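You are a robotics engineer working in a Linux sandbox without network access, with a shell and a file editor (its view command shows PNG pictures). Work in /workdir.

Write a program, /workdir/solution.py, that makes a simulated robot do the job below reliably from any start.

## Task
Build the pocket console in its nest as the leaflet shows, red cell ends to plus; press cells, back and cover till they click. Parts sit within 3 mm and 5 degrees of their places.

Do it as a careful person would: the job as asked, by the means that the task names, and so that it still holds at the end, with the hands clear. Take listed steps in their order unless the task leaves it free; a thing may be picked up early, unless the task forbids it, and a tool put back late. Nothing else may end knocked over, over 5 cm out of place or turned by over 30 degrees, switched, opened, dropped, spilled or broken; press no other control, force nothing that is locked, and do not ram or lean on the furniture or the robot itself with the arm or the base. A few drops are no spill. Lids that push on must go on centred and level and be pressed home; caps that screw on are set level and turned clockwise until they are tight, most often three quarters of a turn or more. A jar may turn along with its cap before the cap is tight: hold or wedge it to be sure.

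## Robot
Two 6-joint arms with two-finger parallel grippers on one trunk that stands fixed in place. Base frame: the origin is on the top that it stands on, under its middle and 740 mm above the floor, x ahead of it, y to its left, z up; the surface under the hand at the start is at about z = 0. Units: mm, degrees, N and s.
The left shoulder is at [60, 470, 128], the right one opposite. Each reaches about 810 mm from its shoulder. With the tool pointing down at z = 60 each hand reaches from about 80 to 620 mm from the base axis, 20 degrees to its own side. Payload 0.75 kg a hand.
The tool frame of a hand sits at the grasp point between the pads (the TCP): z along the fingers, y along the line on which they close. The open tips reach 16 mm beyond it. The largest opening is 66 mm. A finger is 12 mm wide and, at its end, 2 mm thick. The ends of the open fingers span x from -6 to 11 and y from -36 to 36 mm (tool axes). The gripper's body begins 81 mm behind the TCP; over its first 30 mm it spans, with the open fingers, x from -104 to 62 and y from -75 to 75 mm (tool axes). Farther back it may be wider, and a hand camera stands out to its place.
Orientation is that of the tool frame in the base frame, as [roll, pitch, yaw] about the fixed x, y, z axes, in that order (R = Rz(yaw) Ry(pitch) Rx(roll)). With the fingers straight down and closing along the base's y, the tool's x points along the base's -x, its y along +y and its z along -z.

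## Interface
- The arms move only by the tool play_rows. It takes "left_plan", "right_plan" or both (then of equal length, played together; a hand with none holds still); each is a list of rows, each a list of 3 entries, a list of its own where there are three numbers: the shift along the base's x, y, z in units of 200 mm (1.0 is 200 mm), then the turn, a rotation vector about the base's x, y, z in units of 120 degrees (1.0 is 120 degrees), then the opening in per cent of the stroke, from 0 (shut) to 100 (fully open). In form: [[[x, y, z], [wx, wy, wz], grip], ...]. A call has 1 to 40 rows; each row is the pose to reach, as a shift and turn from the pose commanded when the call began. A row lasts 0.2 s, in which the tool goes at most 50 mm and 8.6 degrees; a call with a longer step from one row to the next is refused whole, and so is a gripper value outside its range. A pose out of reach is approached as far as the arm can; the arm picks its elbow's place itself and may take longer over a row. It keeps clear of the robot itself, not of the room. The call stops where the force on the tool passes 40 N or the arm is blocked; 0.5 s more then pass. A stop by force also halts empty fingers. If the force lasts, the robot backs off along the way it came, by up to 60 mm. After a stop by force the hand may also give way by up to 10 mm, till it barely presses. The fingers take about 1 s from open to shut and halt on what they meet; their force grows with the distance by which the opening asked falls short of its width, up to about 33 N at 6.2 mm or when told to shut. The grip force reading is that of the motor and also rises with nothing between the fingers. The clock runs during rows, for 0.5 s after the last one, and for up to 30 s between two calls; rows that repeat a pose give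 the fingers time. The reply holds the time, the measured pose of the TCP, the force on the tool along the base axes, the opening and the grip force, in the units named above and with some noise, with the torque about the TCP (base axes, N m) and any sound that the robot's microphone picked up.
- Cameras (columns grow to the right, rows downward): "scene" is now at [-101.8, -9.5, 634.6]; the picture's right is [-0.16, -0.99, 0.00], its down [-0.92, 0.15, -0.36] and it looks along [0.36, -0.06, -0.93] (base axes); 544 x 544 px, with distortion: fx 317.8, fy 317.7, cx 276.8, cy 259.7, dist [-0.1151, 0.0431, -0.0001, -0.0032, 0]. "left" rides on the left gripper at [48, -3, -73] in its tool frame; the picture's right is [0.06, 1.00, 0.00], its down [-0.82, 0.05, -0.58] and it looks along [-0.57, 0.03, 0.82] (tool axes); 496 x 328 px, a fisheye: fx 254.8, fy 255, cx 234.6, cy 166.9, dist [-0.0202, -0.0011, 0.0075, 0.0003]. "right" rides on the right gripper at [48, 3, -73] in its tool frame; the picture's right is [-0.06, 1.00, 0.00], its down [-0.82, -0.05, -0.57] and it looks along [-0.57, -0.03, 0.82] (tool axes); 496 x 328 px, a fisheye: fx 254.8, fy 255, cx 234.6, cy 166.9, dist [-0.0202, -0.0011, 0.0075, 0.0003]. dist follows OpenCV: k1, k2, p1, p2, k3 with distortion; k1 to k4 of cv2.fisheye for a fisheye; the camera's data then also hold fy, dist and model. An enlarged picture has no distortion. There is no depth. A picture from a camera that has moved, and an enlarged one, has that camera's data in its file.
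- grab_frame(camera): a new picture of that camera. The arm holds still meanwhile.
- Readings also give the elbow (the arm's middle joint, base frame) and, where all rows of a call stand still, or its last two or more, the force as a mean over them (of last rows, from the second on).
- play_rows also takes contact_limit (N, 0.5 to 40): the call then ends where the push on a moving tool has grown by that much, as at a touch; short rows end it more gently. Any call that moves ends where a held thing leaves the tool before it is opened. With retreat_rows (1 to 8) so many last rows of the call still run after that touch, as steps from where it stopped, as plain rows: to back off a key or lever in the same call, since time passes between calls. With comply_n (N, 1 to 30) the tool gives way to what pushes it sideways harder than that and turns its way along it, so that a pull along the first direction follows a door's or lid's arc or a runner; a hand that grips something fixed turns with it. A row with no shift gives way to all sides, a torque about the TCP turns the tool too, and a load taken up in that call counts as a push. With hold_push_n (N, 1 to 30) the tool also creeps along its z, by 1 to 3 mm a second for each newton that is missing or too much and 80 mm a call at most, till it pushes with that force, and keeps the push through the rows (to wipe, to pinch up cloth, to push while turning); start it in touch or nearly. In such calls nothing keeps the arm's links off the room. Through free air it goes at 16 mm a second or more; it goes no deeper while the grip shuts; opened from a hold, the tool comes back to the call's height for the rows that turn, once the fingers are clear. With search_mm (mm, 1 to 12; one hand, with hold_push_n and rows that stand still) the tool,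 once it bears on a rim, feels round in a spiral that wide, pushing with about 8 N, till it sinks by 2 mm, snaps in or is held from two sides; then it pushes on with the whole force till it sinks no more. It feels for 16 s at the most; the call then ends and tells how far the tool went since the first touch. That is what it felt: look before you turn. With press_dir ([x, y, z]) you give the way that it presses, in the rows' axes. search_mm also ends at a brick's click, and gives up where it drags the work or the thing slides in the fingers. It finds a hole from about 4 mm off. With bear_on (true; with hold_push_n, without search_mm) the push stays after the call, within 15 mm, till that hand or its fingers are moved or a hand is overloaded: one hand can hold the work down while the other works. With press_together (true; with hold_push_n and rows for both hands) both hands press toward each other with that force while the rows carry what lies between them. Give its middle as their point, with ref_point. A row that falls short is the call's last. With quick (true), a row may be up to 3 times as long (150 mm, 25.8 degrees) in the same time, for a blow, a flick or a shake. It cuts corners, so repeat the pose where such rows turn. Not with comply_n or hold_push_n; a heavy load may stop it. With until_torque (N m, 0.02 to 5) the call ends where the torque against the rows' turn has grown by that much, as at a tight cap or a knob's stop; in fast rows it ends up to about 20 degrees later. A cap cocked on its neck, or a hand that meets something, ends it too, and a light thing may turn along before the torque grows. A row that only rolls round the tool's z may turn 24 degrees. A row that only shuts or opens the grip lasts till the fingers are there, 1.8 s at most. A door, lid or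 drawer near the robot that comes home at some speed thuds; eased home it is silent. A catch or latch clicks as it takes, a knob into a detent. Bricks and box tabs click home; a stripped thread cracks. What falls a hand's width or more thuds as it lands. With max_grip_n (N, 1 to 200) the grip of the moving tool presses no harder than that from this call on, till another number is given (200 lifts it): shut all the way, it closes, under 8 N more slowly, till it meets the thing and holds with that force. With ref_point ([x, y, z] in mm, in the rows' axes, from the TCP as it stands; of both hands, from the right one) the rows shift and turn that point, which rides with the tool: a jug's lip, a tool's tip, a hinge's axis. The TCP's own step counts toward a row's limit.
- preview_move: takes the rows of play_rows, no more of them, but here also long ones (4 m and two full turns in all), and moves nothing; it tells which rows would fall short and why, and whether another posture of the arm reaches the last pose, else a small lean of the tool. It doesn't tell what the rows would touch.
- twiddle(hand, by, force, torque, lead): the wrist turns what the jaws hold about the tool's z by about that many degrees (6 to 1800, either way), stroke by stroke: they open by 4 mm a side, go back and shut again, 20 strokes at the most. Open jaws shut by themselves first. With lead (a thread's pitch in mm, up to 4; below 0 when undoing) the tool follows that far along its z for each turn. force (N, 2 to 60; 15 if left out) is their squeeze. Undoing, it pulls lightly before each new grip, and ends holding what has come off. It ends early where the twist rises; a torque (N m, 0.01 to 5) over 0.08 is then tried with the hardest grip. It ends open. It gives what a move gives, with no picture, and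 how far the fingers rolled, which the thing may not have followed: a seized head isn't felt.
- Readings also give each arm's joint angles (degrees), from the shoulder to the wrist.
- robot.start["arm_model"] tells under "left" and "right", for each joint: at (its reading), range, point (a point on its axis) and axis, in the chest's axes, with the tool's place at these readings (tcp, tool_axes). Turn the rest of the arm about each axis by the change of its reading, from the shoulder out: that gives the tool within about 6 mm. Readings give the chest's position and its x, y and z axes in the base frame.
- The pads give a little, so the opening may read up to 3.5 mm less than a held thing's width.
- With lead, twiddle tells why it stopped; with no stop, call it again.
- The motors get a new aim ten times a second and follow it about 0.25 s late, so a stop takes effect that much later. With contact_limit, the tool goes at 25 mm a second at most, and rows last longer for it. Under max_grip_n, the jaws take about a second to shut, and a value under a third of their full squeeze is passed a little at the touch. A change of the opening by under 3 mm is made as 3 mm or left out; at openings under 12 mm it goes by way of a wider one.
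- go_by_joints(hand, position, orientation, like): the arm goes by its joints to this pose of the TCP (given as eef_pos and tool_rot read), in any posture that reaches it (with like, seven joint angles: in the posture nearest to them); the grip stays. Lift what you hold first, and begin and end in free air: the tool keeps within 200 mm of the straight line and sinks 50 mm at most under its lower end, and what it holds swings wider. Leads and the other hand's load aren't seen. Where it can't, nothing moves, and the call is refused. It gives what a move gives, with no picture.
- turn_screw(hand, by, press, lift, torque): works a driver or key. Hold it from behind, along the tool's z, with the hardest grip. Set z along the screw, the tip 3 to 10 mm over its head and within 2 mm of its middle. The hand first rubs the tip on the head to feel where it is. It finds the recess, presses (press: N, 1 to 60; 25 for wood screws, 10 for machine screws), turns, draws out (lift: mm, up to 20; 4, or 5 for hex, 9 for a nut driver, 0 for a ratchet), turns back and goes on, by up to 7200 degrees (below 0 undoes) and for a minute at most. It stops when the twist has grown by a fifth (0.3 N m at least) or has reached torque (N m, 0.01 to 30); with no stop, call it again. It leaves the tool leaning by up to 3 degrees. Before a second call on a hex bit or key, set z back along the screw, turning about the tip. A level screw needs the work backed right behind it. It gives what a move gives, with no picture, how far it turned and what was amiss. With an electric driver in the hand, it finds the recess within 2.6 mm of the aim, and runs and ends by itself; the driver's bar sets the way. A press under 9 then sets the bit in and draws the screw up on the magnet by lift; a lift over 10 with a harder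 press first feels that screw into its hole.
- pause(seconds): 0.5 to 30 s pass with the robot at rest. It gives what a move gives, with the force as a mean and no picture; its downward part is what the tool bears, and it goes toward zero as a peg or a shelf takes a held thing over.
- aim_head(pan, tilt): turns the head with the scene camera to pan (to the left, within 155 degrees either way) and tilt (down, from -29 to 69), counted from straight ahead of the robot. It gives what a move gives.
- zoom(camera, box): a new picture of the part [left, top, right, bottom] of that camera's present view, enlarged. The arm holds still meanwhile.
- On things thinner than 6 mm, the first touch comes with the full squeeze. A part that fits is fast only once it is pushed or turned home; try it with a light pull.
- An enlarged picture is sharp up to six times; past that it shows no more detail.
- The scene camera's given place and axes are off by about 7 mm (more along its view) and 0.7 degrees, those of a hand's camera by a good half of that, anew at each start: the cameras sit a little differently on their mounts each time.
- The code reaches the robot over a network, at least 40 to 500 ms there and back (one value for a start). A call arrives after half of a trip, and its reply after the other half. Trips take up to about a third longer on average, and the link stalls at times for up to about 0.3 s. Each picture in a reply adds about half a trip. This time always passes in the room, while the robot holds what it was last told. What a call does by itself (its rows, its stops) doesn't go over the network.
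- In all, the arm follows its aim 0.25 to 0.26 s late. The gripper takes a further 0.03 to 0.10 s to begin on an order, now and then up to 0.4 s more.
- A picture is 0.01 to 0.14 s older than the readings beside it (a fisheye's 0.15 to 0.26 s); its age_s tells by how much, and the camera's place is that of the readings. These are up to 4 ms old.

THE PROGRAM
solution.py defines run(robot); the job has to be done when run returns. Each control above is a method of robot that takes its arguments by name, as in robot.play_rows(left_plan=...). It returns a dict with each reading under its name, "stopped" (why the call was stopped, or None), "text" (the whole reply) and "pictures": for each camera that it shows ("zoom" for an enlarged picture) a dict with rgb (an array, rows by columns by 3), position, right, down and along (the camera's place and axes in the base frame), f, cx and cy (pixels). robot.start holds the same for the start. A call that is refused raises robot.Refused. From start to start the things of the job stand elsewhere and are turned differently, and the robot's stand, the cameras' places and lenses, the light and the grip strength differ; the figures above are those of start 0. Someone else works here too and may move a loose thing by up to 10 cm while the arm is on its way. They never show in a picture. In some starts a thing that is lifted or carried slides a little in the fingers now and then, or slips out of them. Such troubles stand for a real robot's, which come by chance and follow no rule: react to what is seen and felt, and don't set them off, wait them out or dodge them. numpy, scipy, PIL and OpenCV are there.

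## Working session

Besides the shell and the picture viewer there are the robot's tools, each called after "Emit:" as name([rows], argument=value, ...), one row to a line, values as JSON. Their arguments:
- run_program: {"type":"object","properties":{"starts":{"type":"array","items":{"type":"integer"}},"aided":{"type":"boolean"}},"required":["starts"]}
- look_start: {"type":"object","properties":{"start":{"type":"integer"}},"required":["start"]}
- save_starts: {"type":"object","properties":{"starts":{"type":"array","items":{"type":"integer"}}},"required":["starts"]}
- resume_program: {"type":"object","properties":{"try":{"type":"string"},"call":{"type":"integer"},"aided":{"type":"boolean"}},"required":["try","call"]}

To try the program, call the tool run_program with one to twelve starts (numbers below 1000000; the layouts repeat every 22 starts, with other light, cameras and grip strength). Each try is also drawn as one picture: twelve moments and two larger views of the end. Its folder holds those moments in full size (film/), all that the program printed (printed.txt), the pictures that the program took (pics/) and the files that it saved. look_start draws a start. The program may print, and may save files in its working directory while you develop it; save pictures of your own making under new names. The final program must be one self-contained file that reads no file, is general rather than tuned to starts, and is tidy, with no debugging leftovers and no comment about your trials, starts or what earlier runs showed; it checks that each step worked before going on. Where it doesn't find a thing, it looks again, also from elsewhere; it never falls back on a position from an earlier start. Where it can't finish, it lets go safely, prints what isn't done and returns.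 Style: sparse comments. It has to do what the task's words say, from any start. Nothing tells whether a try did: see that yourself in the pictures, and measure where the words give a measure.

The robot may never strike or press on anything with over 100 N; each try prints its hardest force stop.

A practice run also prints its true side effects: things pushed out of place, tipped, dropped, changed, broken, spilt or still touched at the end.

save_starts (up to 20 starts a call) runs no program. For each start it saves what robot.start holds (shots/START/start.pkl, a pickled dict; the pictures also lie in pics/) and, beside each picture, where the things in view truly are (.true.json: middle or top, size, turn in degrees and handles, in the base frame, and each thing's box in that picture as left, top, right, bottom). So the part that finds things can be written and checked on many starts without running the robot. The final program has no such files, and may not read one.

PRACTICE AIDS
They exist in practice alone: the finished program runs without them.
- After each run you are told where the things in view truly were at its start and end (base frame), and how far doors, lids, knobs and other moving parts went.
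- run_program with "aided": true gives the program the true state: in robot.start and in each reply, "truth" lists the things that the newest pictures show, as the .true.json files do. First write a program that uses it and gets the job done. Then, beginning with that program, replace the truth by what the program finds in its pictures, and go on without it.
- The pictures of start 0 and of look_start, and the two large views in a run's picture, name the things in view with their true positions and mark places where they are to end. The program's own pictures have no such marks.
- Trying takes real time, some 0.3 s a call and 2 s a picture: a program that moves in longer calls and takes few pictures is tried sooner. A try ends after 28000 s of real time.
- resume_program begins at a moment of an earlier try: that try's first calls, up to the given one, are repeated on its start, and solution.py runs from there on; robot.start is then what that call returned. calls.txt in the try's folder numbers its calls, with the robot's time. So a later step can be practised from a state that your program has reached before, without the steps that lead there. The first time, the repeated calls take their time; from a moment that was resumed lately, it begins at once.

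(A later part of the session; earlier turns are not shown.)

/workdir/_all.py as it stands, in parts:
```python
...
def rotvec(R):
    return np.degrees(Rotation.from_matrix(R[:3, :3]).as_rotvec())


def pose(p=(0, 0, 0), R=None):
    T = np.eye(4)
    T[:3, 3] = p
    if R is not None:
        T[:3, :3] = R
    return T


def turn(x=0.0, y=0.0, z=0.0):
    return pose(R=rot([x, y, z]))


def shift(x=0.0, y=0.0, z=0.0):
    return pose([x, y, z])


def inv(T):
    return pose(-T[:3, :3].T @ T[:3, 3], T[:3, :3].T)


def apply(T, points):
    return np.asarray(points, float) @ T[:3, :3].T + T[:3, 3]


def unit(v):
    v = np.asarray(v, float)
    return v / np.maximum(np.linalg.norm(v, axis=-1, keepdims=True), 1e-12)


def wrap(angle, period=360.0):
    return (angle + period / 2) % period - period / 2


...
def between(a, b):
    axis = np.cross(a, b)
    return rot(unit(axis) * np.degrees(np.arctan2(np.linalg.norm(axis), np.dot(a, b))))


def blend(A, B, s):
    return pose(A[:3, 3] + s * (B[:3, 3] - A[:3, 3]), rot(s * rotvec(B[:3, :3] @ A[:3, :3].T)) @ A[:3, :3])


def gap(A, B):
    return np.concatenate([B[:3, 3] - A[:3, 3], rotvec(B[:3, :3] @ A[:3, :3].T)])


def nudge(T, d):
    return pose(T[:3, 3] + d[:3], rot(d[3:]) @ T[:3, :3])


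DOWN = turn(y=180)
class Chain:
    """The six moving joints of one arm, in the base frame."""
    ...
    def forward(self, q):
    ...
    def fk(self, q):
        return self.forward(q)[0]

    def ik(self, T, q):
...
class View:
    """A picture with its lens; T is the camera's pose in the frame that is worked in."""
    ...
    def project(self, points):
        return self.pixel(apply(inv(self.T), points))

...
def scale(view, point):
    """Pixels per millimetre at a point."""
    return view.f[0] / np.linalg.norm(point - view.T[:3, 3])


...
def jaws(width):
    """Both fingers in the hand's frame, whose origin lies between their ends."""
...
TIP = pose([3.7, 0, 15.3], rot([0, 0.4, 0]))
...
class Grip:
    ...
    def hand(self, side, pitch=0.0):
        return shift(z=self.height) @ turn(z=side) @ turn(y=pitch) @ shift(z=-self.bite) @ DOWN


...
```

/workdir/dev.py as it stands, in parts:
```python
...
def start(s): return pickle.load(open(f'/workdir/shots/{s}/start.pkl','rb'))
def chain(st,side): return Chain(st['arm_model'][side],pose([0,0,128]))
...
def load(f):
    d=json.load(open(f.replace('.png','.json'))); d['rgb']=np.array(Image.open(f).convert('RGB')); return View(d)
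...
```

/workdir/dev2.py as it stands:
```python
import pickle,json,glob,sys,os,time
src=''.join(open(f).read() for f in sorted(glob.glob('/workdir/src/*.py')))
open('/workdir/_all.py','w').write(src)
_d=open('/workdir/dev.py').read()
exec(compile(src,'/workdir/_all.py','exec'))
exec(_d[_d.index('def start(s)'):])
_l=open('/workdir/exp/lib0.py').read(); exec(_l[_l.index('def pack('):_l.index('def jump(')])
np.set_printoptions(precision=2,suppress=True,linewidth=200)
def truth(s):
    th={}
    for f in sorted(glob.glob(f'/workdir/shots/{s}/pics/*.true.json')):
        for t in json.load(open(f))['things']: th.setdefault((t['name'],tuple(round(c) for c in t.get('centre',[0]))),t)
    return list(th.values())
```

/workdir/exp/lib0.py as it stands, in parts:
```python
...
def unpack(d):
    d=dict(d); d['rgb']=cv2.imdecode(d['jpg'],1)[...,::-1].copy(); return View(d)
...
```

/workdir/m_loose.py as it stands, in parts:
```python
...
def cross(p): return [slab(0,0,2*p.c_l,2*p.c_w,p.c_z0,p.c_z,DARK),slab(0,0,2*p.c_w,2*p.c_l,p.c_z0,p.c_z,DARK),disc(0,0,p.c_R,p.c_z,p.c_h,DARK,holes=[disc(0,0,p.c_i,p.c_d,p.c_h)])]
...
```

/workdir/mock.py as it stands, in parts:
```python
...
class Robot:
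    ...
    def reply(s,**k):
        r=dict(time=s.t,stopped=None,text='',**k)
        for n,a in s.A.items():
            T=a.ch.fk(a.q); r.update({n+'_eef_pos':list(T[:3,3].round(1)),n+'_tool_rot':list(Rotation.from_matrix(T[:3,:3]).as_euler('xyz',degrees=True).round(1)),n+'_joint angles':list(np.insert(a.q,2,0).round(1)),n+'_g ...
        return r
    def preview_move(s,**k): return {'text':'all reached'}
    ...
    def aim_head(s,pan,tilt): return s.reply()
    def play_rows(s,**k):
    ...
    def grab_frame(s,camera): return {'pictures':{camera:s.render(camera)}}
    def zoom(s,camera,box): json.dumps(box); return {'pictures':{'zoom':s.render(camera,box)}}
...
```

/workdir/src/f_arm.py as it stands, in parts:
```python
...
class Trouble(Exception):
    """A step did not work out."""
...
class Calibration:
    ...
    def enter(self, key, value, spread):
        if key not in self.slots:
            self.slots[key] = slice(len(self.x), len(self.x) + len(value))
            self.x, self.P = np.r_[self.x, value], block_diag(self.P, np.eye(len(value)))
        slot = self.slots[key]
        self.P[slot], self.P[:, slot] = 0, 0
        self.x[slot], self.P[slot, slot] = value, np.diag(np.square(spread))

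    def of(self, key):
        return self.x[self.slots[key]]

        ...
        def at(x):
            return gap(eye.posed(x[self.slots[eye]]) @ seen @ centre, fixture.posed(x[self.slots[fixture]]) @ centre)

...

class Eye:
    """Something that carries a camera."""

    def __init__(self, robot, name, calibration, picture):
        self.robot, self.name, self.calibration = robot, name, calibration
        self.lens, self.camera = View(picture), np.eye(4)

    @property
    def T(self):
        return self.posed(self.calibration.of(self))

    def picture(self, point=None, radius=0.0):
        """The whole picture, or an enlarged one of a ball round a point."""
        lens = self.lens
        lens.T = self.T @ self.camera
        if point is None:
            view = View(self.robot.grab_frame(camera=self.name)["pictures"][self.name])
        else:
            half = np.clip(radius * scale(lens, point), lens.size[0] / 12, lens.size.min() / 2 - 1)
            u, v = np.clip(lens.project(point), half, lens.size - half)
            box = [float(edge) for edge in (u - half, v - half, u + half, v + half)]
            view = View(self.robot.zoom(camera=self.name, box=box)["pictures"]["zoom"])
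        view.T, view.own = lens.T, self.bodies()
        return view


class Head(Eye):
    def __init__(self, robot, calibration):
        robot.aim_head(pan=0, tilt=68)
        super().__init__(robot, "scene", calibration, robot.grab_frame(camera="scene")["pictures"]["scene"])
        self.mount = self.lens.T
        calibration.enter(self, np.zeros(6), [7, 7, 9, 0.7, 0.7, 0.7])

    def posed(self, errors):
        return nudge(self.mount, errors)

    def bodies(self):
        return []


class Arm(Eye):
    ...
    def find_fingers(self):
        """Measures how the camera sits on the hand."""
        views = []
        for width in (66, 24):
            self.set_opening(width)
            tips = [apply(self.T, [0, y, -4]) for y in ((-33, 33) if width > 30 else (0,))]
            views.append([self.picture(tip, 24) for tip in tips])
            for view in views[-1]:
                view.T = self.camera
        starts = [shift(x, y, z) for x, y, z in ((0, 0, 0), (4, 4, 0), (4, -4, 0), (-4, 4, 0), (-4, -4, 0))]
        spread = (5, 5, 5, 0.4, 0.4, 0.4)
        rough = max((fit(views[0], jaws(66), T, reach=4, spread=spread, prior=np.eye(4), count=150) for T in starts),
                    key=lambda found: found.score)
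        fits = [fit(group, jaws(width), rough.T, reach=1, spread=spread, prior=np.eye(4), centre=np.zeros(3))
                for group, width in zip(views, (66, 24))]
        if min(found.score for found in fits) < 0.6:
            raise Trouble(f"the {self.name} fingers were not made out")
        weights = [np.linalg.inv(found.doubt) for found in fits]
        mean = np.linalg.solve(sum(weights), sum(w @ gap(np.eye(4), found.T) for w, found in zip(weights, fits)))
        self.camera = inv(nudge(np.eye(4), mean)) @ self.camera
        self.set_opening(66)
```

```bash
cd /workdir && cat > t9.py <<'E'
from dev2 import *
import itertools
ch=chain(start(17),'right')
def trial(K,L,rho,beta,rows,seed,cap=(1.2,1.5,4)):
    rng=np.random.default_rng(seed); P=[(154,17,40),(140,-265,15),(200,-200,15),(167,-80,40)][seed%4]
    T=shift(*P)@turn(z=rng.uniform(-60,120))@DOWN; q0=ch.ik(T@inv(TIP),np.array([70,20,60,0,100,0.])); tool,J=ch.forward(q0)
    J[:3]+=np.radians(np.cross(J[3:].T,tool[:3,:3]@TIP[:3,3]).T); Ji=np.linalg.inv(J)[:,:3]
    band=np.array([.17,1,.45,.1,.15,.13])*rng.uniform(.7,1.3,6); rate=np.array([.13,.015,.25,.3,.3,.3])*rng.uniform(.6,1.5,6); give=np.array([0,.2*rng.random(),0,0,0,0])
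    bias=rng.normal(size=6)*[.05,.3,.2,.05,.15,.1]; q=bias+rng.uniform(-1,1,6)*band*.7; u=np.zeros(3); ph=rng.random(6)*.088
    G=np.eye(3)-(1-beta)*np.outer(J[:3,1],Ji[1]); Gi=np.linalg.inv(G)
    rd=lambda:J[:3]@(np.round((q+ph)/.088)*.088-ph)
    r=np.zeros(3); b=np.zeros(3); exp=None; out=[]; aim=np.zeros(6); lead=np.zeros(3)
    for k in range(30):
        e=r-rd(); du=np.zeros(3)
        if exp is not None: du+=L*np.clip(e-exp,-1.5,1.5)
        else: du+=.5*e
        if 14<=k<24: r=r+[0,0,-.7]; e=r-rd(); du+=[0,0,-.7]
        new=np.clip(K*e,-np.array(cap),cap); du+=new-lead; lead=new; exp=rho*e
        u=u+Gi@du; a=Ji@u; q=q+give*(a-aim); aim=a
        for _ in range(rows+4):
            bias+=rng.normal(size=6)*[.003,.003,.01,.003,.012,.005]
            d=aim+bias-q; c=np.clip(d,-band,band); q=q+c*rate*.2+(d-c)*.69
        out.append(J[:3]@q-r)
    return np.array(out)
res=[]
for K,L,rho,beta,rows in itertools.product((1,1.6,2.2),(.6,1,1.5),(.3,.5),(.2,.6),(1,4)):
    O=np.array([trial(K,L,rho,beta,rows,s) for s in range(16)]); lat=np.linalg.norm(O[...,:2],axis=2); z=np.abs(O[...,2])
    res.append((np.sqrt((lat[:,5:]**2).mean())+.3*np.sqrt((z[:,5:]**2).mean()),K,L,rho,beta,rows,np.sqrt((lat**2).mean(0))[[1,3,5,8,13,16,20,23,28]],np.sqrt((z**2).mean(0))[[1,3,5,8,13,16,20,23,28]]))
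res.sort(key=lambda r:r[0])
for r in res[:6]+[r for r in res if r[5]==1][:6]+res[-2:]: print('%.2f'%r[0],*r[1:])
E
python t9.py
```

```text
0.57 1 0.6 0.3 0.6 4 [0.89 0.47 0.32 0.28 0.26 0.52 0.38 0.44 0.39] [1.33 0.87 0.52 0.26 0.26 0.49 0.71 0.66 0.24]
0.63 1 0.6 0.3 0.6 1 [1.06 0.64 0.3  0.29 0.25 0.53 0.54 0.49 0.48] [1.32 1.02 0.54 0.24 0.19 0.37 0.77 0.89 0.41]
0.64 1 0.6 0.5 0.6 4 [0.88 0.59 0.47 0.32 0.36 0.57 0.54 0.47 0.37] [1.5  1.07 0.72 0.26 0.31 0.47 0.87 0.99 0.47]
0.72 1 0.6 0.5 0.6 1 [1.03 0.76 0.36 0.31 0.28 0.66 0.57 0.54 0.35] [1.49 1.16 0.79 0.48 0.24 0.52 0.97 0.98 0.5 ]
0.75 1 1 0.3 0.6 1 [0.99 0.57 0.33 0.28 0.31 0.69 0.37 0.79 0.49] [1.34 0.7  0.5  0.35 0.45 0.83 0.68 0.61 0.28]
0.81 1 1 0.5 0.6 4 [0.98 0.71 0.47 0.33 0.34 0.65 0.48 0.84 0.58] [1.82 1.   0.56 0.38 0.25 0.92 1.3  0.97 0.76]
0.63 1 0.6 0.3 0.6 1 [1.06 0.64 0.3  0.29 0.25 0.53 0.54 0.49 0.48] [1.32 1.02 0.54 0.24 0.19 0.37 0.77 0.89 0.41]
0.72 1 0.6 0.5 0.6 1 [1.03 0.76 0.36 0.31 0.28 0.66 0.57 0.54 0.35] [1.49 1.16 0.79 0.48 0.24 0.52 0.97 0.98 0.5 ]
0.75 1 1 0.3 0.6 1 [0.99 0.57 0.33 0.28 0.31 0.69 0.37 0.79 0.49] [1.34 0.7  0.5  0.35 0.45 0.83 0.68 0.61 0.28]
0.92 1.6 0.6 0.3 0.6 1 [1.62 1.32 0.86 1.   0.34 0.81 0.52 0.86 0.75] [1.09 0.75 0.98 0.32 0.71 0.74 1.08 0.63 0.48]
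0.97 1.6 0.6 0.5 0.6 1 [1.55 1.5  0.63 0.42 0.26 0.85 0.82 1.14 0.55] [1.32 0.85 0.73 0.5  0.33 0.54 1.3  1.47 0.97]
1.00 1 1 0.5 0.6 1 [1.02 0.78 0.53 0.64 0.25 0.61 0.85 0.9  0.57] [1.68 0.92 0.55 1.42 0.36 0.91 1.08 1.4  0.99]
6.14 2.2 1.5 0.5 0.2 1 [3.05 4.61 4.63 4.46 4.68 4.75 4.77 4.49 4.82] [3.34 4.43 4.85 4.62 5.44 4.78 5.18 5.27 4.29]
6.27 2.2 1.5 0.3 0.2 1 [3.08 4.8  4.93 4.44 4.97 4.67 4.94 4.7  4.87] [3.28 4.36 5.23 4.74 5.56 4.83 5.32 5.1  4.48]
```

```bash
cd /workdir && sed -i 's/itertools.product((1,1.6,2.2),(.6,1,1.5),(.3,.5),(.2,.6),(1,4))/itertools.product((0,.4,.7,1),(.3,.45,.6,.8),(0,.3,.55),(.6,1),(1,4))/' t9.py && python t9.py
```

```text
0.52 1 0.6 0 0.6 4 [0.87 0.42 0.31 0.2  0.21 0.56 0.36 0.42 0.41] [0.98 0.66 0.26 0.22 0.18 0.35 0.41 0.51 0.22]
0.52 0.7 0.8 0.3 0.6 4 [0.55 0.42 0.3  0.26 0.25 0.57 0.24 0.33 0.46] [1.43 0.82 0.36 0.2  0.19 0.46 0.67 0.57 0.31]
0.52 0.7 0.8 0 0.6 4 [0.51 0.3  0.32 0.33 0.31 0.61 0.33 0.41 0.51] [1.03 0.54 0.2  0.29 0.22 0.4  0.24 0.38 0.4 ]
0.53 0.4 0.8 0 0.6 4 [0.54 0.32 0.37 0.35 0.27 0.61 0.29 0.35 0.43] [1.28 0.58 0.29 0.33 0.23 0.52 0.29 0.32 0.29]
0.53 1 0.45 0 0.6 4 [0.88 0.39 0.33 0.22 0.27 0.5  0.39 0.36 0.46] [1.04 0.74 0.43 0.12 0.27 0.41 0.43 0.36 0.28]
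0.54 0.7 0.6 0 0.6 4 [0.62 0.36 0.35 0.29 0.23 0.72 0.31 0.36 0.58] [1.12 0.68 0.33 0.26 0.26 0.51 0.38 0.39 0.39]
0.56 1 0.8 0 0.6 1 [1.09 0.36 0.36 0.26 0.32 0.43 0.44 0.5  0.24] [0.93 0.52 0.29 0.2  0.21 0.51 0.61 0.6  0.27]
0.57 1 0.6 0 0.6 1 [1.1  0.44 0.31 0.33 0.24 0.61 0.51 0.43 0.42] [1.06 0.69 0.4  0.14 0.23 0.4  0.55 0.48 0.31]
0.58 0.7 0.8 0.3 0.6 1 [0.71 0.44 0.27 0.29 0.2  0.68 0.49 0.41 0.45] [1.31 0.9  0.43 0.19 0.17 0.53 0.75 0.77 0.24]
0.59 0.7 0.8 0 0.6 1 [0.59 0.37 0.36 0.34 0.25 0.53 0.47 0.41 0.54] [1.05 0.42 0.31 0.3  0.19 0.53 0.44 0.49 0.31]
0.60 1 0.45 0 0.6 1 [1.1  0.52 0.26 0.27 0.23 0.6  0.48 0.54 0.61] [1.14 0.81 0.5  0.2  0.21 0.49 0.52 0.55 0.37]
0.61 0.7 0.6 0 0.6 1 [0.69 0.33 0.31 0.33 0.29 0.85 0.38 0.41 0.61] [1.2  0.71 0.37 0.25 0.23 0.58 0.43 0.55 0.36]
1.27 0 0.3 0.55 1 4 [1.2  0.87 0.72 0.49 0.5  0.69 1.16 1.26 0.37] [2.89 2.19 1.66 0.96 0.44 1.37 2.39 2.75 1.22]
1.42 0 0.3 0.55 1 1 [1.37 1.1  0.85 0.58 0.35 0.83 1.49 1.31 0.34] [3.13 2.53 1.96 1.3  0.53 1.5  2.6  2.83 1.29]
```

```bash
cd /workdir && python - <<'E'
from dev2 import *
L=pickle.load(open('runs/010_start17/log.pkl','rb')); st=start(17)
def tool_T(r,side): return pose(r[side+'_eef_pos'],Rotation.from_euler('xyz',r[side+'_tool_rot'],degrees=True).as_matrix())
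M0=inv(tool_T(st,'right'))@View(st['pictures']['right']).T
print({k:v for k,v in st['pictures']['right'].items() if k!='rgb'})
n=0; last=None
for l in L:
    if l['name'] in('play_rows','pause'): print(l['name'],list(l['pics'].keys()),l['out']['time']) if n<12 else 0
    for k,p in l['pics'].items():
        if l['kw'].get('camera')=='right' and n<14:
            v=unpack(p); n+=1; print('  ',l['name'],gap(M0,inv(l['tool']['right'])@v.T),list(l['out'].keys()),p.get('age_s'))
print([l for l in L if l['name']=='play_rows'][3]['out'])
E
```

```text
{'position': array([ 244.8, -295.8,  398.6]), 'right': array([ 0.06,  1.  , -0.01]), 'down': array([ 0.82, -0.05,  0.57]), 'along': array([ 0.57, -0.04, -0.82]), 'f': 254.8, 'cx': 234.6, 'cy': 166.9, 'fy': 255.0, 'dist': array([-0.02, -0.  ,  0.01,  0.  ]), 'model': 'fisheye', 'age_s': 0.233}
play_rows [] 2.8
play_rows [] 4.7
play_rows [] 7.0
   grab_frame [-0.04 -0.39 -0.01 -0.01  0.    0.04] ['stopped', 'text', 'taken', 'truth'] 0.229
   zoom [-0.06 -0.4   0.09 -0.    0.01  0.05] ['stopped', 'text', '4.96 times; it has an f, cx and cy of its own', 'truth'] 0.209
   zoom [-0.06 -0.4   0.09  0.01  0.01  0.05] ['stopped', 'text', '4.98 times; it has an f, cx and cy of its own', 'truth'] 0.232
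   zoom [-0.09 -0.5   0.19  0.01  0.02  0.06] ['stopped', 'text', '4.59 times; it has an f, cx and cy of its own', 'truth'] 0.218
   zoom [-0.09 -0.5   0.19  0.02  0.03  0.07] ['stopped', 'text', '3.76 times; it has an f, cx and cy of its own', 'truth'] 0.231
   zoom [-0.11 -0.5   0.28  0.03  0.04  0.07] ['stopped', 'text', '3.89 times; it has an f, cx and cy of its own', 'truth'] 0.23
   zoom [-0.11 -0.5   0.28  0.04  0.04  0.08] ['stopped', 'text', '3.56 times; it has an f, cx and cy of its own', 'truth'] 0.219
   zoom [-0.01 -0.6   0.31  0.04  0.05  0.08] ['stopped', 'text', '3.19 times; it has an f, cx and cy of its own', 'truth'] 0.219
   zoom [-0.04 -0.6   0.4   0.05  0.06  0.09] ['stopped', 'text', '3.24 times; it has an f, cx and cy of its own', 'truth'] 0.218
play_rows [] 11.8
   grab_frame [ 0.02  0.12 -0.37 -0.09 -0.03 -0.03] ['stopped', 'text', 'taken', 'truth'] 0.234
   zoom [ 0.02  0.22 -0.37 -0.1  -0.04 -0.03] ['stopped', 'text', '4.94 times; it has an f, cx and cy of its own', 'truth'] 0.22
   zoom [ 0.05  0.22 -0.46 -0.12 -0.04 -0.04] ['stopped', 'text', '4.26 times; it has an f, cx and cy of its own', 'truth'] 0.209
   zoom [-0.05  0.32 -0.49 -0.13 -0.05 -0.04] ['stopped', 'text', '4.44 times; it has an f, cx and cy of its own', 'truth'] 0.219
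   zoom [-0.02  0.42 -0.59 -0.15 -0.05 -0.05] ['stopped', 'text', '5.01 times; it has an f, cx and cy of its own', 'truth'] 0.242
{'stopped': None, 'text': "time: 11.8\nleft_eef_pos: [252.0, 349.5, 255.9]\nleft_tool_rot: [-179.5, 0.1, -179.8]\nleft_ft_force: [4.7, -4.1, 2.2]\nleft_mean force: [5.45, -4.18, 2.28]\nleft_ft_torque: [-0.04, -0.14, 0.05]\nleft_grip_width: 65.9\nleft_finger_force: 0.0\nleft_joint angles: [31.8, -25.0, 0.0, 109.1, 0.4, 95.6, 32.1]\nleft_elbow: [-2.0, 508.0, 425.0]\nright_eef_pos: [96.2, -237.0, 113.2]\nright_tool_rot: [-179.6, -14.4, 179.9]\nright_ft_force: [-2.0, -10.5, -2.3]\nright_mean force: [-2.64, -10.88, -1.85]\nright_ft_torque: [-0.31, 0.05, 0.19]\nright_grip_width: 65.9\nright_finger_force: 0.0\nright_joint angles: [69.8, -15.5, 0.0, 130.4, 14.2, 71.0, 64.4]\nright_elbow: [52.1, -491.0, 432.9]\nright joints allow a turn about the tool's z of: [110.0, -240.0]\nchest position: [0.0, 0.1, 128.0]\nchest axes: [[1.0, 0.0, 0.0], [0.0, 1.0, 0.0], [0.0, 0.0, 1.0]]\nhead pan, tilt: [-7.6, 66.5]", 'time': 11.8, 'left_eef_pos': [252.0, 349.5, 255.9], 'left_tool_rot': [-179.5, 0.1, -179.8], 'left_ft_force': [4.7, -4.1, 2.2], 'left_mean force': [5.45, -4.18, 2.28], 'left_ft_torque': [-0.04, -0.14, 0.05], 'left_grip_width': 65.9, 'left_finger_force': 0.0, 'left_joint angles': [31.8, -25.0, 0.0, 109.1, 0.4, 95.6, 32.1], 'left_elbow': [-2.0, 508.0, 425.0], 'right_eef_pos': [96.2, -237.0, 113.2], 'right_tool_rot': [-179.6, -14.4, 179.9], 'right_ft_force': [-2.0, -10.5, -2.3], 'right_mean force': [-2.64, -10.88, -1.85], 'right_ft_torque': [-0.31, 0.05, 0.19], 'right_grip_width': 65.9, 'right_finger_force': 0.0, 'right_joint angles': [69.8, -15.5, 0.0, 130.4, 14.2, 71.0, 64.4], 'right_elbow': [52.1, -491.0, 432.9], "right joints allow a turn about the tool's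 z of": [110.0, -240.0], 'chest position': [0.0, 0.1, 128.0], 'chest axes': [[1.0, 0.0, 0.0], [0.0, 1.0, 0.0], [0.0, 0.0, 1.0]], 'head pan, tilt': [-7.6, 66.5], 'truth': [{'name': 'screen module', 'centre': [192.0, -219.0, 14.0], 'size': [50.0, 40.0, 7.0], 'yaw': -90.0, 'tilt': 0, 'foot_top_z': [10.0, 17.0]}, {'name': 'small speaker', 'centre': [65.0, -349.0, 11.0], 'size': [18.0, 18.0, 8.0], 'yaw': -17.0, 'tilt': 24, 'foot_top_z': [3.0, 19.0]}, {'name': 'cross keycap', 'centre': [69.0, -187.0, 10.0], 'size': [25.0, 25.0, 11.0], 'yaw': 8.0, 'tilt': 0, 'foot_top_z': [4.0, 15.0]}, {'name': 'round orange keycap', 'centre': [188.0, -159.0, 6.0], 'size': [13.0, 13.0, 11.0], 'yaw': -12.0, 'tilt': 71, 'foot_top_z': [-2.0, 14.0]}, {'name': 'round teal keycap', 'centre': [112.0, -186.0, 10.0], 'size': [13.0, 13.0, 11.0], 'yaw': -180.0, 'tilt': 71, 'foot_top_z': [2.0, 18.0]}, {'name': 'shoulder keycap', 'centre': [90.0, -231.0, 15.0], 'size': [26.0, 8.0, 9.0], 'yaw': -90.0, 'tilt': 0, 'foot_top_z': [10.0, 19.0]}, {'name': 'shoulder keycap', 'centre': [90.0, -295.0, 15.0], 'size': [26.0, 8.0, 9.0], 'yaw': -90.0, 'tilt': 0, 'foot_top_z': [10.0, 19.0]}, {'name': 'round contact pad', 'centre': [194.0, -325.0, 13.0], 'size': [24.0, 24.0, 6.0], 'yaw': -90.0, 'tilt': 0, 'foot_top_z': [10.0, 16.0]}, {'name': 'oval contact pad', 'centre': [138.0, -323.0, 13.0], 'size': [32.0, 15.0, 6.0], 'yaw': -90.0, 'tilt': 0, 'foot_top_z': [10.0, 16.0]}, {'name': 'console main board', 'centre': [134.0, 199.0, 20.0], 'size': [134.0, 48.0, 11.0], 'yaw': -100.0, 'tilt': 0, 'foot_top_z': [14.0, 25.0]}, {'name': 'small cell', 'centre': [69.0, 163.0, 14.0], 'size': [44.0, 10.0, 10.0], 'yaw': -100.0, 'tilt': 0, 'foot_top_z': [9.0, 19.0]}, {'name': 'small cell', 'centre': [38.0, 168.0, 14.0], 'size': [44.0, 10.0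, 10.0], 'yaw': -100.0, 'tilt': 0, 'foot_top_z': [9.0, 19.0]}, {'name': 'console back', 'centre': [207.0, 186.0, 12.0], 'size': [144.0, 58.0, 17.0], 'yaw': -100.0, 'tilt': 0, 'foot_top_z': [4.0, 21.0]}, {'name': 'battery cover', 'centre': [69.0, 256.0, 15.0], 'size': [57.0, 47.0, 7.0], 'yaw': -100.0, 'tilt': 0, 'foot_top_z': [12.0, 19.0]}, {'name': 'key tray', 'centre': [140.0, -265.0, 15.0], 'size': [190.0, 180.0, 30.0], 'yaw': -90.0, 'tilt': 0, 'foot_top_z': [0.0, 30.0]}, {'name': 'console face', 'centre': [170.0, -30.0, 29.0], 'size': [144.0, 58.0, 17.0], 'yaw': -90.0, 'tilt': 0, 'foot_top_z': [20.0, 37.0]}]}
```

```bash
cd /workdir
python - <<'E'
import re
s=open('src/f_arm.py').read()
a=s.index('class Eye:'); head=s[:a]
new='''class Eye:
    """Something that carries a camera."""

    def __init__(self, robot, name, calibration, picture):
        self.robot, self.name, self.calibration = robot, name, calibration
        self.lens, self.camera = View(picture), np.eye(4)

    @property
    def T(self):
        return self.posed(self.calibration.of(self))

    def picture(self, point=None, radius=0.0):
        """The whole picture, or an enlarged one of a ball round a point."""
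        lens = self.lens
        lens.T = self.T @ self.camera
        if point is None:
            return self.placed(View(self.robot.grab_frame(camera=self.name)["pictures"][self.name]))
        half = np.clip(radius * scale(lens, point), lens.size[0] / 12, lens.size.min() / 2 - 1)
        u, v = np.clip(lens.project(point), half, lens.size - half)
        box = [float(edge) for edge in (u - half, v - half, u + half, v + half)]
        return self.placed(View(self.robot.zoom(camera=self.name, box=box)["pictures"]["zoom"]))


class Head(Eye):
    def __init__(self, robot, calibration):
        robot.aim_head(pan=0, tilt=68)
        super().__init__(robot, "scene", calibration, robot.grab_frame(camera="scene")["pictures"]["scene"])
        self.mount = self.lens.T
        calibration.enter(self, np.zeros(6), [7, 7, 9, 0.7, 0.7, 0.7])

    def posed(self, errors):
        return nudge(self.mount, errors)

    def placed(self, view):
        view.T, view.own = self.T, []
        return view


class Arm(Eye):
    """Moves one hand in the calibrated frame, making up for each joint's sag and friction."""

    FRICTION = np.array([0.15, 0.75, 0.35, 0.08, 0.12, 0.12])
    STIFFNESS = np.array([130.0, 130.0, 227.0, 78.0, 100.0, 20.0])

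    def __init__(self, robot, name, calibration):
        start = robot.start
        super().__init__(robot, name, calibration, start["pictures"][name])
        chest = pose(start["chest position"], Rotation.from_matrix(np.array(start["chest axes"]).T).as_matrix())
        self.chain = Chain(start["arm_model"][name], chest)
        self.base = self.chain.point[1]
        calibration.enter(self, np.zeros(12), [0.8, 0.6, 0.4, 3, 3, 3, 0.4, 0.4, 0.6, 0.25, 0.25, 0.25])
        self.read(start)
        self.mount = inv(self.tool) @ self.lens.T
        self.camera = inv(TIP) @ self.mount
        self.command, self.opening, self.squeeze, self.load = self.tool, 66, 15.0, None
        self.sag, self.lost = np.array([0, 0.5, 0.3, 0, 0, 0]), True

    def read(self, reply):
        name = self.name
        self.tool = pose(reply[name + "_eef_pos"],
                         Rotation.from_euler("xyz", reply[name + "_tool_rot"], degrees=True).as_matrix())
        self.q = self.chain.ik(self.tool, np.array(reply[name + "_joint angles"])[self.chain.live])
        self.width, self.reply = reply[name + "_grip_width"], reply

    def placed(self, view):
        self.tool = view.T @ inv(self.mount)
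        self.q = self.chain.ik(self.tool, self.q)
        view.T, view.own = self.T @ self.camera, [(jaws(round(2 * self.width) / 2), self.T)]
        return view

    def errors(self, errors=None):
        errors = self.calibration.of(self) if errors is None else errors
        return errors[:6], TIP @ nudge(np.eye(4), errors[6:])

    def posed(self, errors=None, q=None):
        offsets, tip = self.errors(errors)
        return self.chain.fk((self.q if q is None else q) + offsets) @ tip

    def solve(self, T, near=None):
        """Joint readings that put the hand at T with the wrist unflipped, or None."""
        offsets, tip = self.errors()
        tool = T @ inv(tip)
        if near is None:
            out = tool[:3, 3] - 220 * tool[:3, 2] - self.base
            waist = self.chain.at[0] + self.chain.axis[0, 2] * wrap(np.degrees(
                np.arctan2(out[1], out[0]) - np.arctan2(*(self.chain.point[4] - self.base)[1::-1])))
            near = np.array([waist, 0.0, 110.0, 0.0, 70.0, 0.0])
            axis = self.chain.forward(near)[1][3:, 5]
            level = between(tool[:3, 2], self.chain.fk(near)[:3, 2]) @ tool[:3, :3]
            near[5] = rotvec(level @ self.chain.fk(near)[:3, :3].T) @ axis
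        q = self.chain.ik(tool, near + offsets)
        if np.abs(gap(self.chain.fk(q), tool)).max() > 0.01:
            return None
        q = wrap(q - offsets)
        within = np.all((q > self.chain.range[:, 0] + 4) & (q < self.chain.range[:, 1] - 4))
        return q if within and abs(q[3]) < 100 and q[4] > 18 else None

    def joints(self, T, near=None):
        q = self.solve(T, near)
        if q is None:
            raise Trouble(f"the {self.name} arm cannot reach {np.round(T[:3, 3])}")
        return q

    def route(self, poses, q=None):
        """Joint readings through the poses that keep the fingertips on straight lines."""
        path = [self.q if q is None else q]
        for T in poses:
            a = path[-1]
            b = self.joints(T, a if np.linalg.norm(gap(self.posed(q=a), T)[3:]) < 30 else None)
            A, B = (apply(self.chain.fk(end), TIP[:3, 3]) for end in (a, b))
            length = np.linalg.norm(B - A)
            steps = np.linspace(0, 1, 2 + int(max(length / 30, np.abs(b - a).max() / 7)))
            for s in np.r_[steps[1:-1], 0.15 * steps[-2] + 0.85]:
                q = a + s * (b - a)
                on_line = pose(A + s * (B - A), (self.chain.fk(q) @ TIP)[:3, :3])
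                path.append(self.chain.ik(on_line @ inv(TIP), q))
            path.append(b)
        return path[1:]

    def batches(self, poses):
        """Cuts commanded poses into the rows of calls."""
        steps, start, last = [], self.command, self.command
        for T in poses:
            d = gap(last, T)
            n = int(max(np.linalg.norm(d[:3]) / 48, np.linalg.norm(d[3:]) / 8.4)) + 1
            steps, last = steps + [blend(last, T, (i + 1) / n) for i in range(n)], T
        while steps:
            rows = []
            while steps and len(rows) < 40 and not (rows and np.linalg.norm(rows[-1][1]) > 1.37):
                last = steps.pop(0)
                d = gap(start, last)
                rows.append([(d[:3] / 200).tolist(), (d[3:] / 120).tolist(), self.opening / 0.66])
            start = last
            yield {self.name + "_plan": rows}, last

    def send(self, poses):
        for plan, self.command in self.batches(poses):
            self.read(self.robot.play_rows(max_grip_n=self.squeeze, **plan))
            if self.reply["stopped"]:
                self.command, self.lost = self.chain.fk(self.q - self.sag), True
                raise Trouble(f"the {self.name} arm was stopped: {self.reply['stopped']}")

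    def can_go(self, path):
        """Asks the robot whether its own body is in the way."""
        plan = next(self.batches([self.chain.fk(q - self.sag) for q in path]))[0]
        return "fall short" not in self.robot.preview_move(**plan)["text"]

    def regain(self):
        """Commands the present pose outright, in free air, so that the command is known again."""
        T = self.chain.fk(self.q - self.sag)
        like = np.zeros(7)
        like[self.chain.live] = self.q
        self.read(self.robot.go_by_joints(hand=self.name, position=T[:3, 3].tolist(), like=like.tolist(),
                                          orientation=Rotation.from_matrix(T[:3, :3]).as_euler("xyz", True).tolist()))
        self.command, self.lost = T, False

    def follow(self, path):
        """Goes along joint readings, leaning into each joint's friction on the way and easing off at the end."""
        aims, way, last = [], np.zeros(6), self.q
        for q in path:
            way = np.where(np.abs(q - last) > 0.012, np.sign(q - last), way)
            aims.append(q - self.sag + way * self.FRICTION)
            last = q
        self.send([self.chain.fk(aim) for aim in aims + aims[-1:] + [last - self.sag]])
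        if np.abs(self.q - last).max() > 4:
            self.command, self.lost = self.chain.fk(self.q - self.sag), True
            raise Trouble(f"the {self.name} arm fell short")
        self.sag += 0.35 * (self.q - last)

    def move(self, *poses):
        self.follow(self.route(poses))

    def slopes(self):
        """The fingertips' motion for each joint."""
        tool, J = self.chain.forward(self.q)
        J[:3] += np.radians(np.cross(J[3:].T, tool[:3, :3] @ TIP[:3, 3]).T)
        return J

    def commanded(self, step, stuck=0.4):
        """The shift to command for a small step, given that the shoulder lags."""
        J = self.slopes()
        drift = (self.T @ inv(self.tool @ TIP))[:3, :3]
        return np.linalg.solve(np.eye(3) - stuck * np.outer(J[:3, 1], np.linalg.inv(J)[1, :3]), drift.T @ step)

    def align(self, T, tilt=1.0, yaw=0.5):
        """Turns the hand about its fingertips; the robot follows turns only to some tenths of a degree."""
        for _ in range(4):
            miss = gap(self.T, T)[3:]
            if np.linalg.norm(miss[:2]) < tilt and abs(miss[2]) < yaw:
                return
            miss[:2] *= 0.8 * (np.linalg.norm(miss[:2]) > tilt)
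            self.send([nudge(self.command @ TIP, np.r_[0, 0, 0, miss]) @ inv(TIP)] * 2)

    def creep(self, T, within=(0.4, 0.7), pace=3.0, tries=16):
        """Feels its way to T by shifts alone, along the line to it; gives what is left."""
        start, lead = self.T[:3, 3], np.zeros(3)
        way = unit(T[:3, 3] - start)
        for _ in range(tries):
            left = gap(self.T, T)[:3]
            if np.linalg.norm(left[:2]) < within[0] and abs(left[2]) < within[1]:
                break
            miss = np.clip(left - way * max(0.0, left @ way - pace), -4, 4)
            step = self.commanded(1.4 * miss - lead)
            step[2], lead = max(step[2], min(left[2], 0) - 0.7), 0.7 * miss
            self.send([shift(*step) @ self.command] * 2)
        return gap(self.T, T)[:3]

    def stir(self, radius, sink, turns=4, twist=0.0):
        """Sinks while circling ever wider, so that a part on a rim finds its seat."""
        poses, n = [], 8 * turns
        for k in range(1, n + 1):
            size, angle = min(1.0, 0.4 + k / n, (n - k) / 4), k * np.pi / 4
            step = self.commanded(radius * size * np.array([np.cos(angle), np.sin(angle), 0])) - [0, 0, sink * k / n]
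            poses.append(nudge(self.command @ TIP, np.r_[step, 0, 0, twist * size * np.sin(0.6 * angle)]) @ inv(TIP))
        self.send(poses)

    def push(self, force):
        """Winds the joints up so that the fingertips press straight down with so many newtons more."""
        wind = np.degrees(np.degrees(self.slopes()[2]) / -1000 * force / self.STIFFNESS)
        aim, n = self.chain.ik(self.command, self.q), 2 + int(abs(force) / 4)
        self.send([self.chain.fk(aim + wind * (k + 1) / n) for k in range(n)])

    def set_opening(self, width):
        width = int(np.clip(round(width), 0, 66))
        if width != self.opening:
            self.opening = width
            self.send([self.command] * 3)

    def find_fingers(self):
'''
tail=s[s.index('        """Measures how the camera sits on the hand."""'):]
open('src/f_arm.py','w').write(head+new+tail)
E
sed -n 1,60p dev.py | grep -n "^def " ; cat exp/e5.py | head -40; ls runs
```

```text
4:def start(s): return pickle.load(open(f'/workdir/shots/{s}/start.pkl','rb'))
5:def chain(st,side): return Chain(st['arm_model'][side],pose([0,0,128]))
7:def plot(series,w=700,h=220,title='',dots=False,ylim=None):
22:def savepng(f,im): cv2.imwrite(f,np.ascontiguousarray(im[...,::-1]))
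24:def load(f):
26:def ortho(v,T,z,xr,yr,s=10,grid=5,vert=None):
41:def overlay(v,bodies,others=(),k=1,count=1500,gain=1.0,match=True,im=None):
51:def grid_im(ims,cols):
55:def label(im,t): cv2.putText(im,t,(3,im.shape[0]-6),0,.45,(255,255,255),1,cv2.LINE_AA); return im
56:def pics(run,pred=lambda t:True):
def run(robot):
    g=Rig(robot)
    TR={}
    for t in robot.start['truth']: TR.setdefault(t['name'],[]).append(np.array(t['centre']))
    g.go('left',down(250,350,250)); g.go('right',down(200,-250,200))
    def shots(side,T,pts,half,tag):
        T=T.copy(); T[2,3]=max(T[2,3],62)
        q=g.ch[side].ik(T,g.q(side))
        if np.any(q<g.ch[side].range[:,0]+3) or np.any(q>g.ch[side].range[:,1]-3): print('limit',tag,q); return
        g.go(side,T,hold=4)
        if np.abs(gap(T,g.T(side))[3:]).max()>5: print('short',tag); jump(g,side,down(*T[:2,3],170)); return
        b=View(g.call('grab_frame',camera=side)['pictures'][side]); g.log[-1]['tag']=(side,tag,'wide')
        for k,p in pts:
            if b.inside(b.project(p),10): zoom_at(g,side,b,p,half); g.log[-1]['tag']=(side,tag,k)
    names=['screen module','round contact pad','oval contact pad','shoulder keycap','round orange keycap','round teal keycap','small speaker','cross keycap']
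    P=[(n,TR[n][0]) for n in names]
    for yaw,off,c in [(0,12,[160,-270,10]),(0,12,[110,-230,10]),(0,50,[170,-260,10]),(-50,50,[150,-250,10]),(-100,50,[120,-230,10]),(-50,20,[110,-230,10]),(60,45,[150,-250,10]),(120,45,[150,-230,10]),(170,45,[130,-240,10])]:
        shots('right',aim(c,190,yaw,off,up=8),P,45,'keys')
    g.go('right',down(180,-200,150,60))
    F=np.array([170,-30,25.]); FP=[(f'f{i}',F+d) for i,d in enumerate([[-19,-32,8],[19,30,8],[24,52,0],[-16,47,0],[16,-66,5]])]
    for yaw,off in [(0,15),(-75,50),(100,55),(180,50)]:
        if yaw==100: g.go('right',down(170,-80,150,10))
        shots('right',aim(F,150,yaw,off,up=12),FP,41,'face')
    g.go('right',down(200,-200,200,90)); g.go('right',down(250,-380,200))
    B=TR['console main board'][0]; 
    P=[('boardL',B+[0,40,0]),('boardM',B),('boardR',B-[0,40,0]),('back',TR['console back'][0]),('backL',TR['console back'][0]+[0,50,0]),('backR',TR['console back'][0]-[0,50,0]),('cover',TR['battery cover'][0]),('cell',TR['small cell'][0])]
    for yaw,off,c in [(0,10,B+[30,0,0]),(0,10,B-[40,0,0]),(0,55,B+[10,0,0]),(80,55,B),(150,55,B),(190,60,B+[20,0,0]),(80,15,B),(-70,55,B),(-130,60,B)]:
        shots('left',aim(c,185,yaw,off,up=8),P,50,'board')
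    g.go('left',down(200,200,180,-50))
    for yaw,off in [(0,15),(-70,30),(60,30)]: shots('left',aim(F,180,yaw,off),[('f',F)],100,'face')
    g.go('left',down(250,350,250))
    g.save()
002_start1
003_start0
004_start1
004_start10
004_start2
004_start3
004_start4
004_start5
004_start6
004_start7
004_start8
004_start9
005_start0
006_start0
007_start0
008_start0
008_start11
008_start6
009_start0
010_start17
010_start7
011_start17
012_start17
012_start7
013_start17
014_start17
015_start17
```

```bash
cd /workdir && python - <<'E'
s=open('src/f_arm.py').read()
s=s.replace('''        drift = (self.T @ inv(self.tool @ TIP))[:3, :3]
        return np.linalg.solve(np.eye(3) - stuck * np.outer(J[:3, 1], np.linalg.inv(J)[1, :3]), drift.T @ step)''','''        return np.linalg.solve(np.eye(3) - stuck * np.outer(J[:3, 1], np.linalg.inv(J)[1, :3]), step)''')
open('src/f_arm.py','w').write(s)
E
sed -n 22,70p dev.py; sed -n 1,30p m_loose.py; python - <<'E'
import pickle
d=pickle.load(open('/workdir/keys.pkl','rb')); print(type(d), list(d.keys())[:10] if hasattr(d,'keys') else len(d))
E
```

```text
def savepng(f,im): cv2.imwrite(f,np.ascontiguousarray(im[...,::-1]))
from PIL import Image
def load(f):
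    d=json.load(open(f.replace('.png','.json'))); d['rgb']=np.array(Image.open(f).convert('RGB')); return View(d)
def ortho(v,T,z,xr,yr,s=10,grid=5,vert=None):
    """picture of plane z of frame T; up=+x, left=+y"""
    xs=xr[1]-np.arange(int((xr[1]-xr[0])*s))/s; ys=yr[1]-np.arange(int((yr[1]-yr[0])*s))/s
    X,Y=np.meshgrid(xs,ys,indexing='ij'); P=np.stack([X,Y,np.full_like(X,z)],-1)
    px=v.project(apply(T,P)).astype(np.float32); im=cv2.remap(v.rgb,px,None,cv2.INTER_CUBIC)
    if grid:
        o=im.copy()
        for x in np.arange(np.ceil(xr[0]/grid)*grid,xr[1],grid):
            r=int(round((xr[1]-x)*s)); cv2.line(o,(0,r),(o.shape[1],r),(255,255,255))
        for y in np.arange(np.ceil(yr[0]/grid)*grid,yr[1],grid):
            r=int(round((yr[1]-y)*s)); cv2.line(o,(r,0),(r,o.shape[0]),(255,255,255))
        im=cv2.addWeighted(im,.75,o,.25,0)
        for x in np.arange(np.ceil(xr[0]/grid)*grid,xr[1],grid): cv2.putText(im,f'{x:g}',(0,int((xr[1]-x)*s)+4),0,.38,(255,255,0))
        for y in np.arange(np.ceil(yr[0]/grid)*grid,yr[1],grid): cv2.putText(im,f'{y:g}',(int((yr[1]-y)*s)-8,10),0,.38,(255,255,0))
    return im
def overlay(v,bodies,others=(),k=1,count=1500,gain=1.0,match=True,im=None):
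    if im is None: im=cv2.resize(np.clip(255*(v.rgb/255.)**(1/gain),0,255).astype(np.uint8),None,fx=k,fy=k,interpolation=cv2.INTER_CUBIC)
    for i,(sh,T) in enumerate(bodies):
        if not len(sh.edges): continue
        t=Trace(v,sh,T,[b for j,b in enumerate(bodies) if j!=i]+list(others),count)
        if not len(t.points): continue
        off=t.match(T,2.5); px,_=t.place(T)
        for p,o,s in zip(px,off,t.strength):
            q=(p+.5)*k-.5; cv2.circle(im,(int(q[0]*8),int(q[1]*8)),5,(255,255,0) if (abs(o)<1.2 and s>.3) else (255,0,0),-1,cv2.LINE_AA,3)
    return im
def grid_im(ims,cols):
    h=max(i.shape[0] for i in ims);w=max(i.shape[1] for i in ims); rows=-(-len(ims)//cols); M=np.zeros((h*rows,w*cols,3),np.uint8)
    for k,i in enumerate(ims): M[k//cols*h:k//cols*h+i.shape[0],k%cols*w:k%cols*w+i.shape[1]]=i
    return M
def label(im,t): cv2.putText(im,t,(3,im.shape[0]-6),0,.45,(255,255,255),1,cv2.LINE_AA); return im
def pics(run,pred=lambda t:True):
    L=pickle.load(open(f'/workdir/runs/{run}/log.pkl','rb')); out=[]
    for l in L:
        if l.get('pics') and 'tag' in l and pred(l['tag']):
            v=unpack(list(l['pics'].values())[0]); v.tag=l['tag']; v.n=l['n']; v.log=l; out.append(v)
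    return out
def _mount(s):
    R=np.array([[0.06*s,1,0],[-.82,.05*s,-.575],[-.572,.032*s,.82]]).T; u,_,v=np.linalg.svd(R); return pose([48,-3*s,-73],u@v)
MOUNT={'left':_mount(1),'right':_mount(-1)}
from m_keys import *
PL=dict(k_r0=4.3,k_c=.8,k_r=5,k_z=5.5,k_R=6.5,k_h=11,k_i=4.4,k_d=8,k_g=8.3,
 c_l=10.5,c_w=3.5,c_z=5.5,c_R=12.5,c_h=11,c_i=9.8,c_d=8,c_z0=0,
 p_r=9,p_z=2.5,p_r1=6.5,p_z1=4.5,p_m=5.5,p_h=8,p_b=4)
def keycap(p,c): return [disc(0,0,p.k_r0,0,p.k_c,c,r1=p.k_r),disc(0,0,p.k_r,p.k_c,p.k_z,c),disc(0,0,p.k_R,p.k_z,p.k_h,c,holes=[disc(0,0,p.k_i,p.k_d,p.k_h)])]
def cross(p): return [slab(0,0,2*p.c_l,2*p.c_w,p.c_z0,p.c_z,DARK),slab(0,0,2*p.c_w,2*p.c_l,p.c_z0,p.c_z,DARK),disc(0,0,p.c_R,p.c_z,p.c_h,DARK,holes=[disc(0,0,p.c_i,p.c_d,p.c_h)])]
def speaker(p): return [disc(0,0,p.p_r,0,p.p_z,None),disc(0,0,p.p_r,p.p_z,p.p_z1,None,r1=p.p_r1),disc(0,0,p.p_m,p.p_z1,p.p_h,None),disc(0,0,p.p_b,p.p_h,p.p_h+.1,DARK)]
def build(p,k): return Shape({'o':lambda:keycap(p,ORANGE),'t':lambda:keycap(p,(30,140,145)),'c':lambda:cross(p),'s':lambda:speaker(p)}[k]())
NAMES={'o':'round orange keycap','t':'round teal keycap','c':'cross keycap','s':'small speaker'}
def sphere(n):
    i=np.arange(n)+.5; z=1-2*i/n; a=i*2.39996; return np.c_[np.sqrt(1-z*z)*np.cos(a),np.sqrt(1-z*z)*np.sin(a),z]
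if __name__=='__main__':
    P,poses=pickle.load(open('keys.pkl','rb')); TR=tray(NS(**P)); obs=[]; po={}
    for run in('010_start17','010_start7'):
        V=[]
        for gr in groups(run,'right','keys'):
            M=shift(140,-265,0)@inv(poses[run,gr[0].n])
            for v in gr: v.T=M@v.T; v.oth=G+[(TR,shift(140,-265,0)),(v.jaws[0],M@v.jaws[1])]; V.append(v)
        truth={t['name']:t for t in json.load(open(glob.glob(f'shots/{run[9:]}/pics/*scene.true.json')[0]))['things']}
        for k,n in NAMES.items():
            t=truth[n]; c=np.array(t['centre']); sh=build(NS(**PL),k); h=(sh.corners[:,2].max())/2
            W=[v for v in V if v.tag[2]==n and v.inside(v.project(c),30) and cast([v.oth[2]],v.T[:3,3],unit(c-v.T[:3,3])[None])[2][0]<0]
            best=None
            for az in(range(0,360,30) if t['tilt'] else [0]):
              for yaw in((0,22,45,67) if k=='c' else (0,)):
                T=shift(*c)@turn(z=az)@turn(y=t['tilt'])@turn(z=yaw)@shift(z=-h)
                F=fit(W[:3],sh,T,lambda v:v.oth,reach=1.5,spread=(1,1,1,10,10,10),count=100)
                if best is None or F.score>best.score: best=F
            best=fit(W,sh,best.T,lambda v:v.oth,reach=1,spread=(1,1,1,10,10,10))
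            print(run,n,len(W),round(best.score,2),apply(best.T,[0,0,h])-c,lean(best.T),t['tilt']); po[run,k]=best.T; obs+=[(v,k,(run,k),v.oth) for v in W]
<class 'tuple'> 2
```

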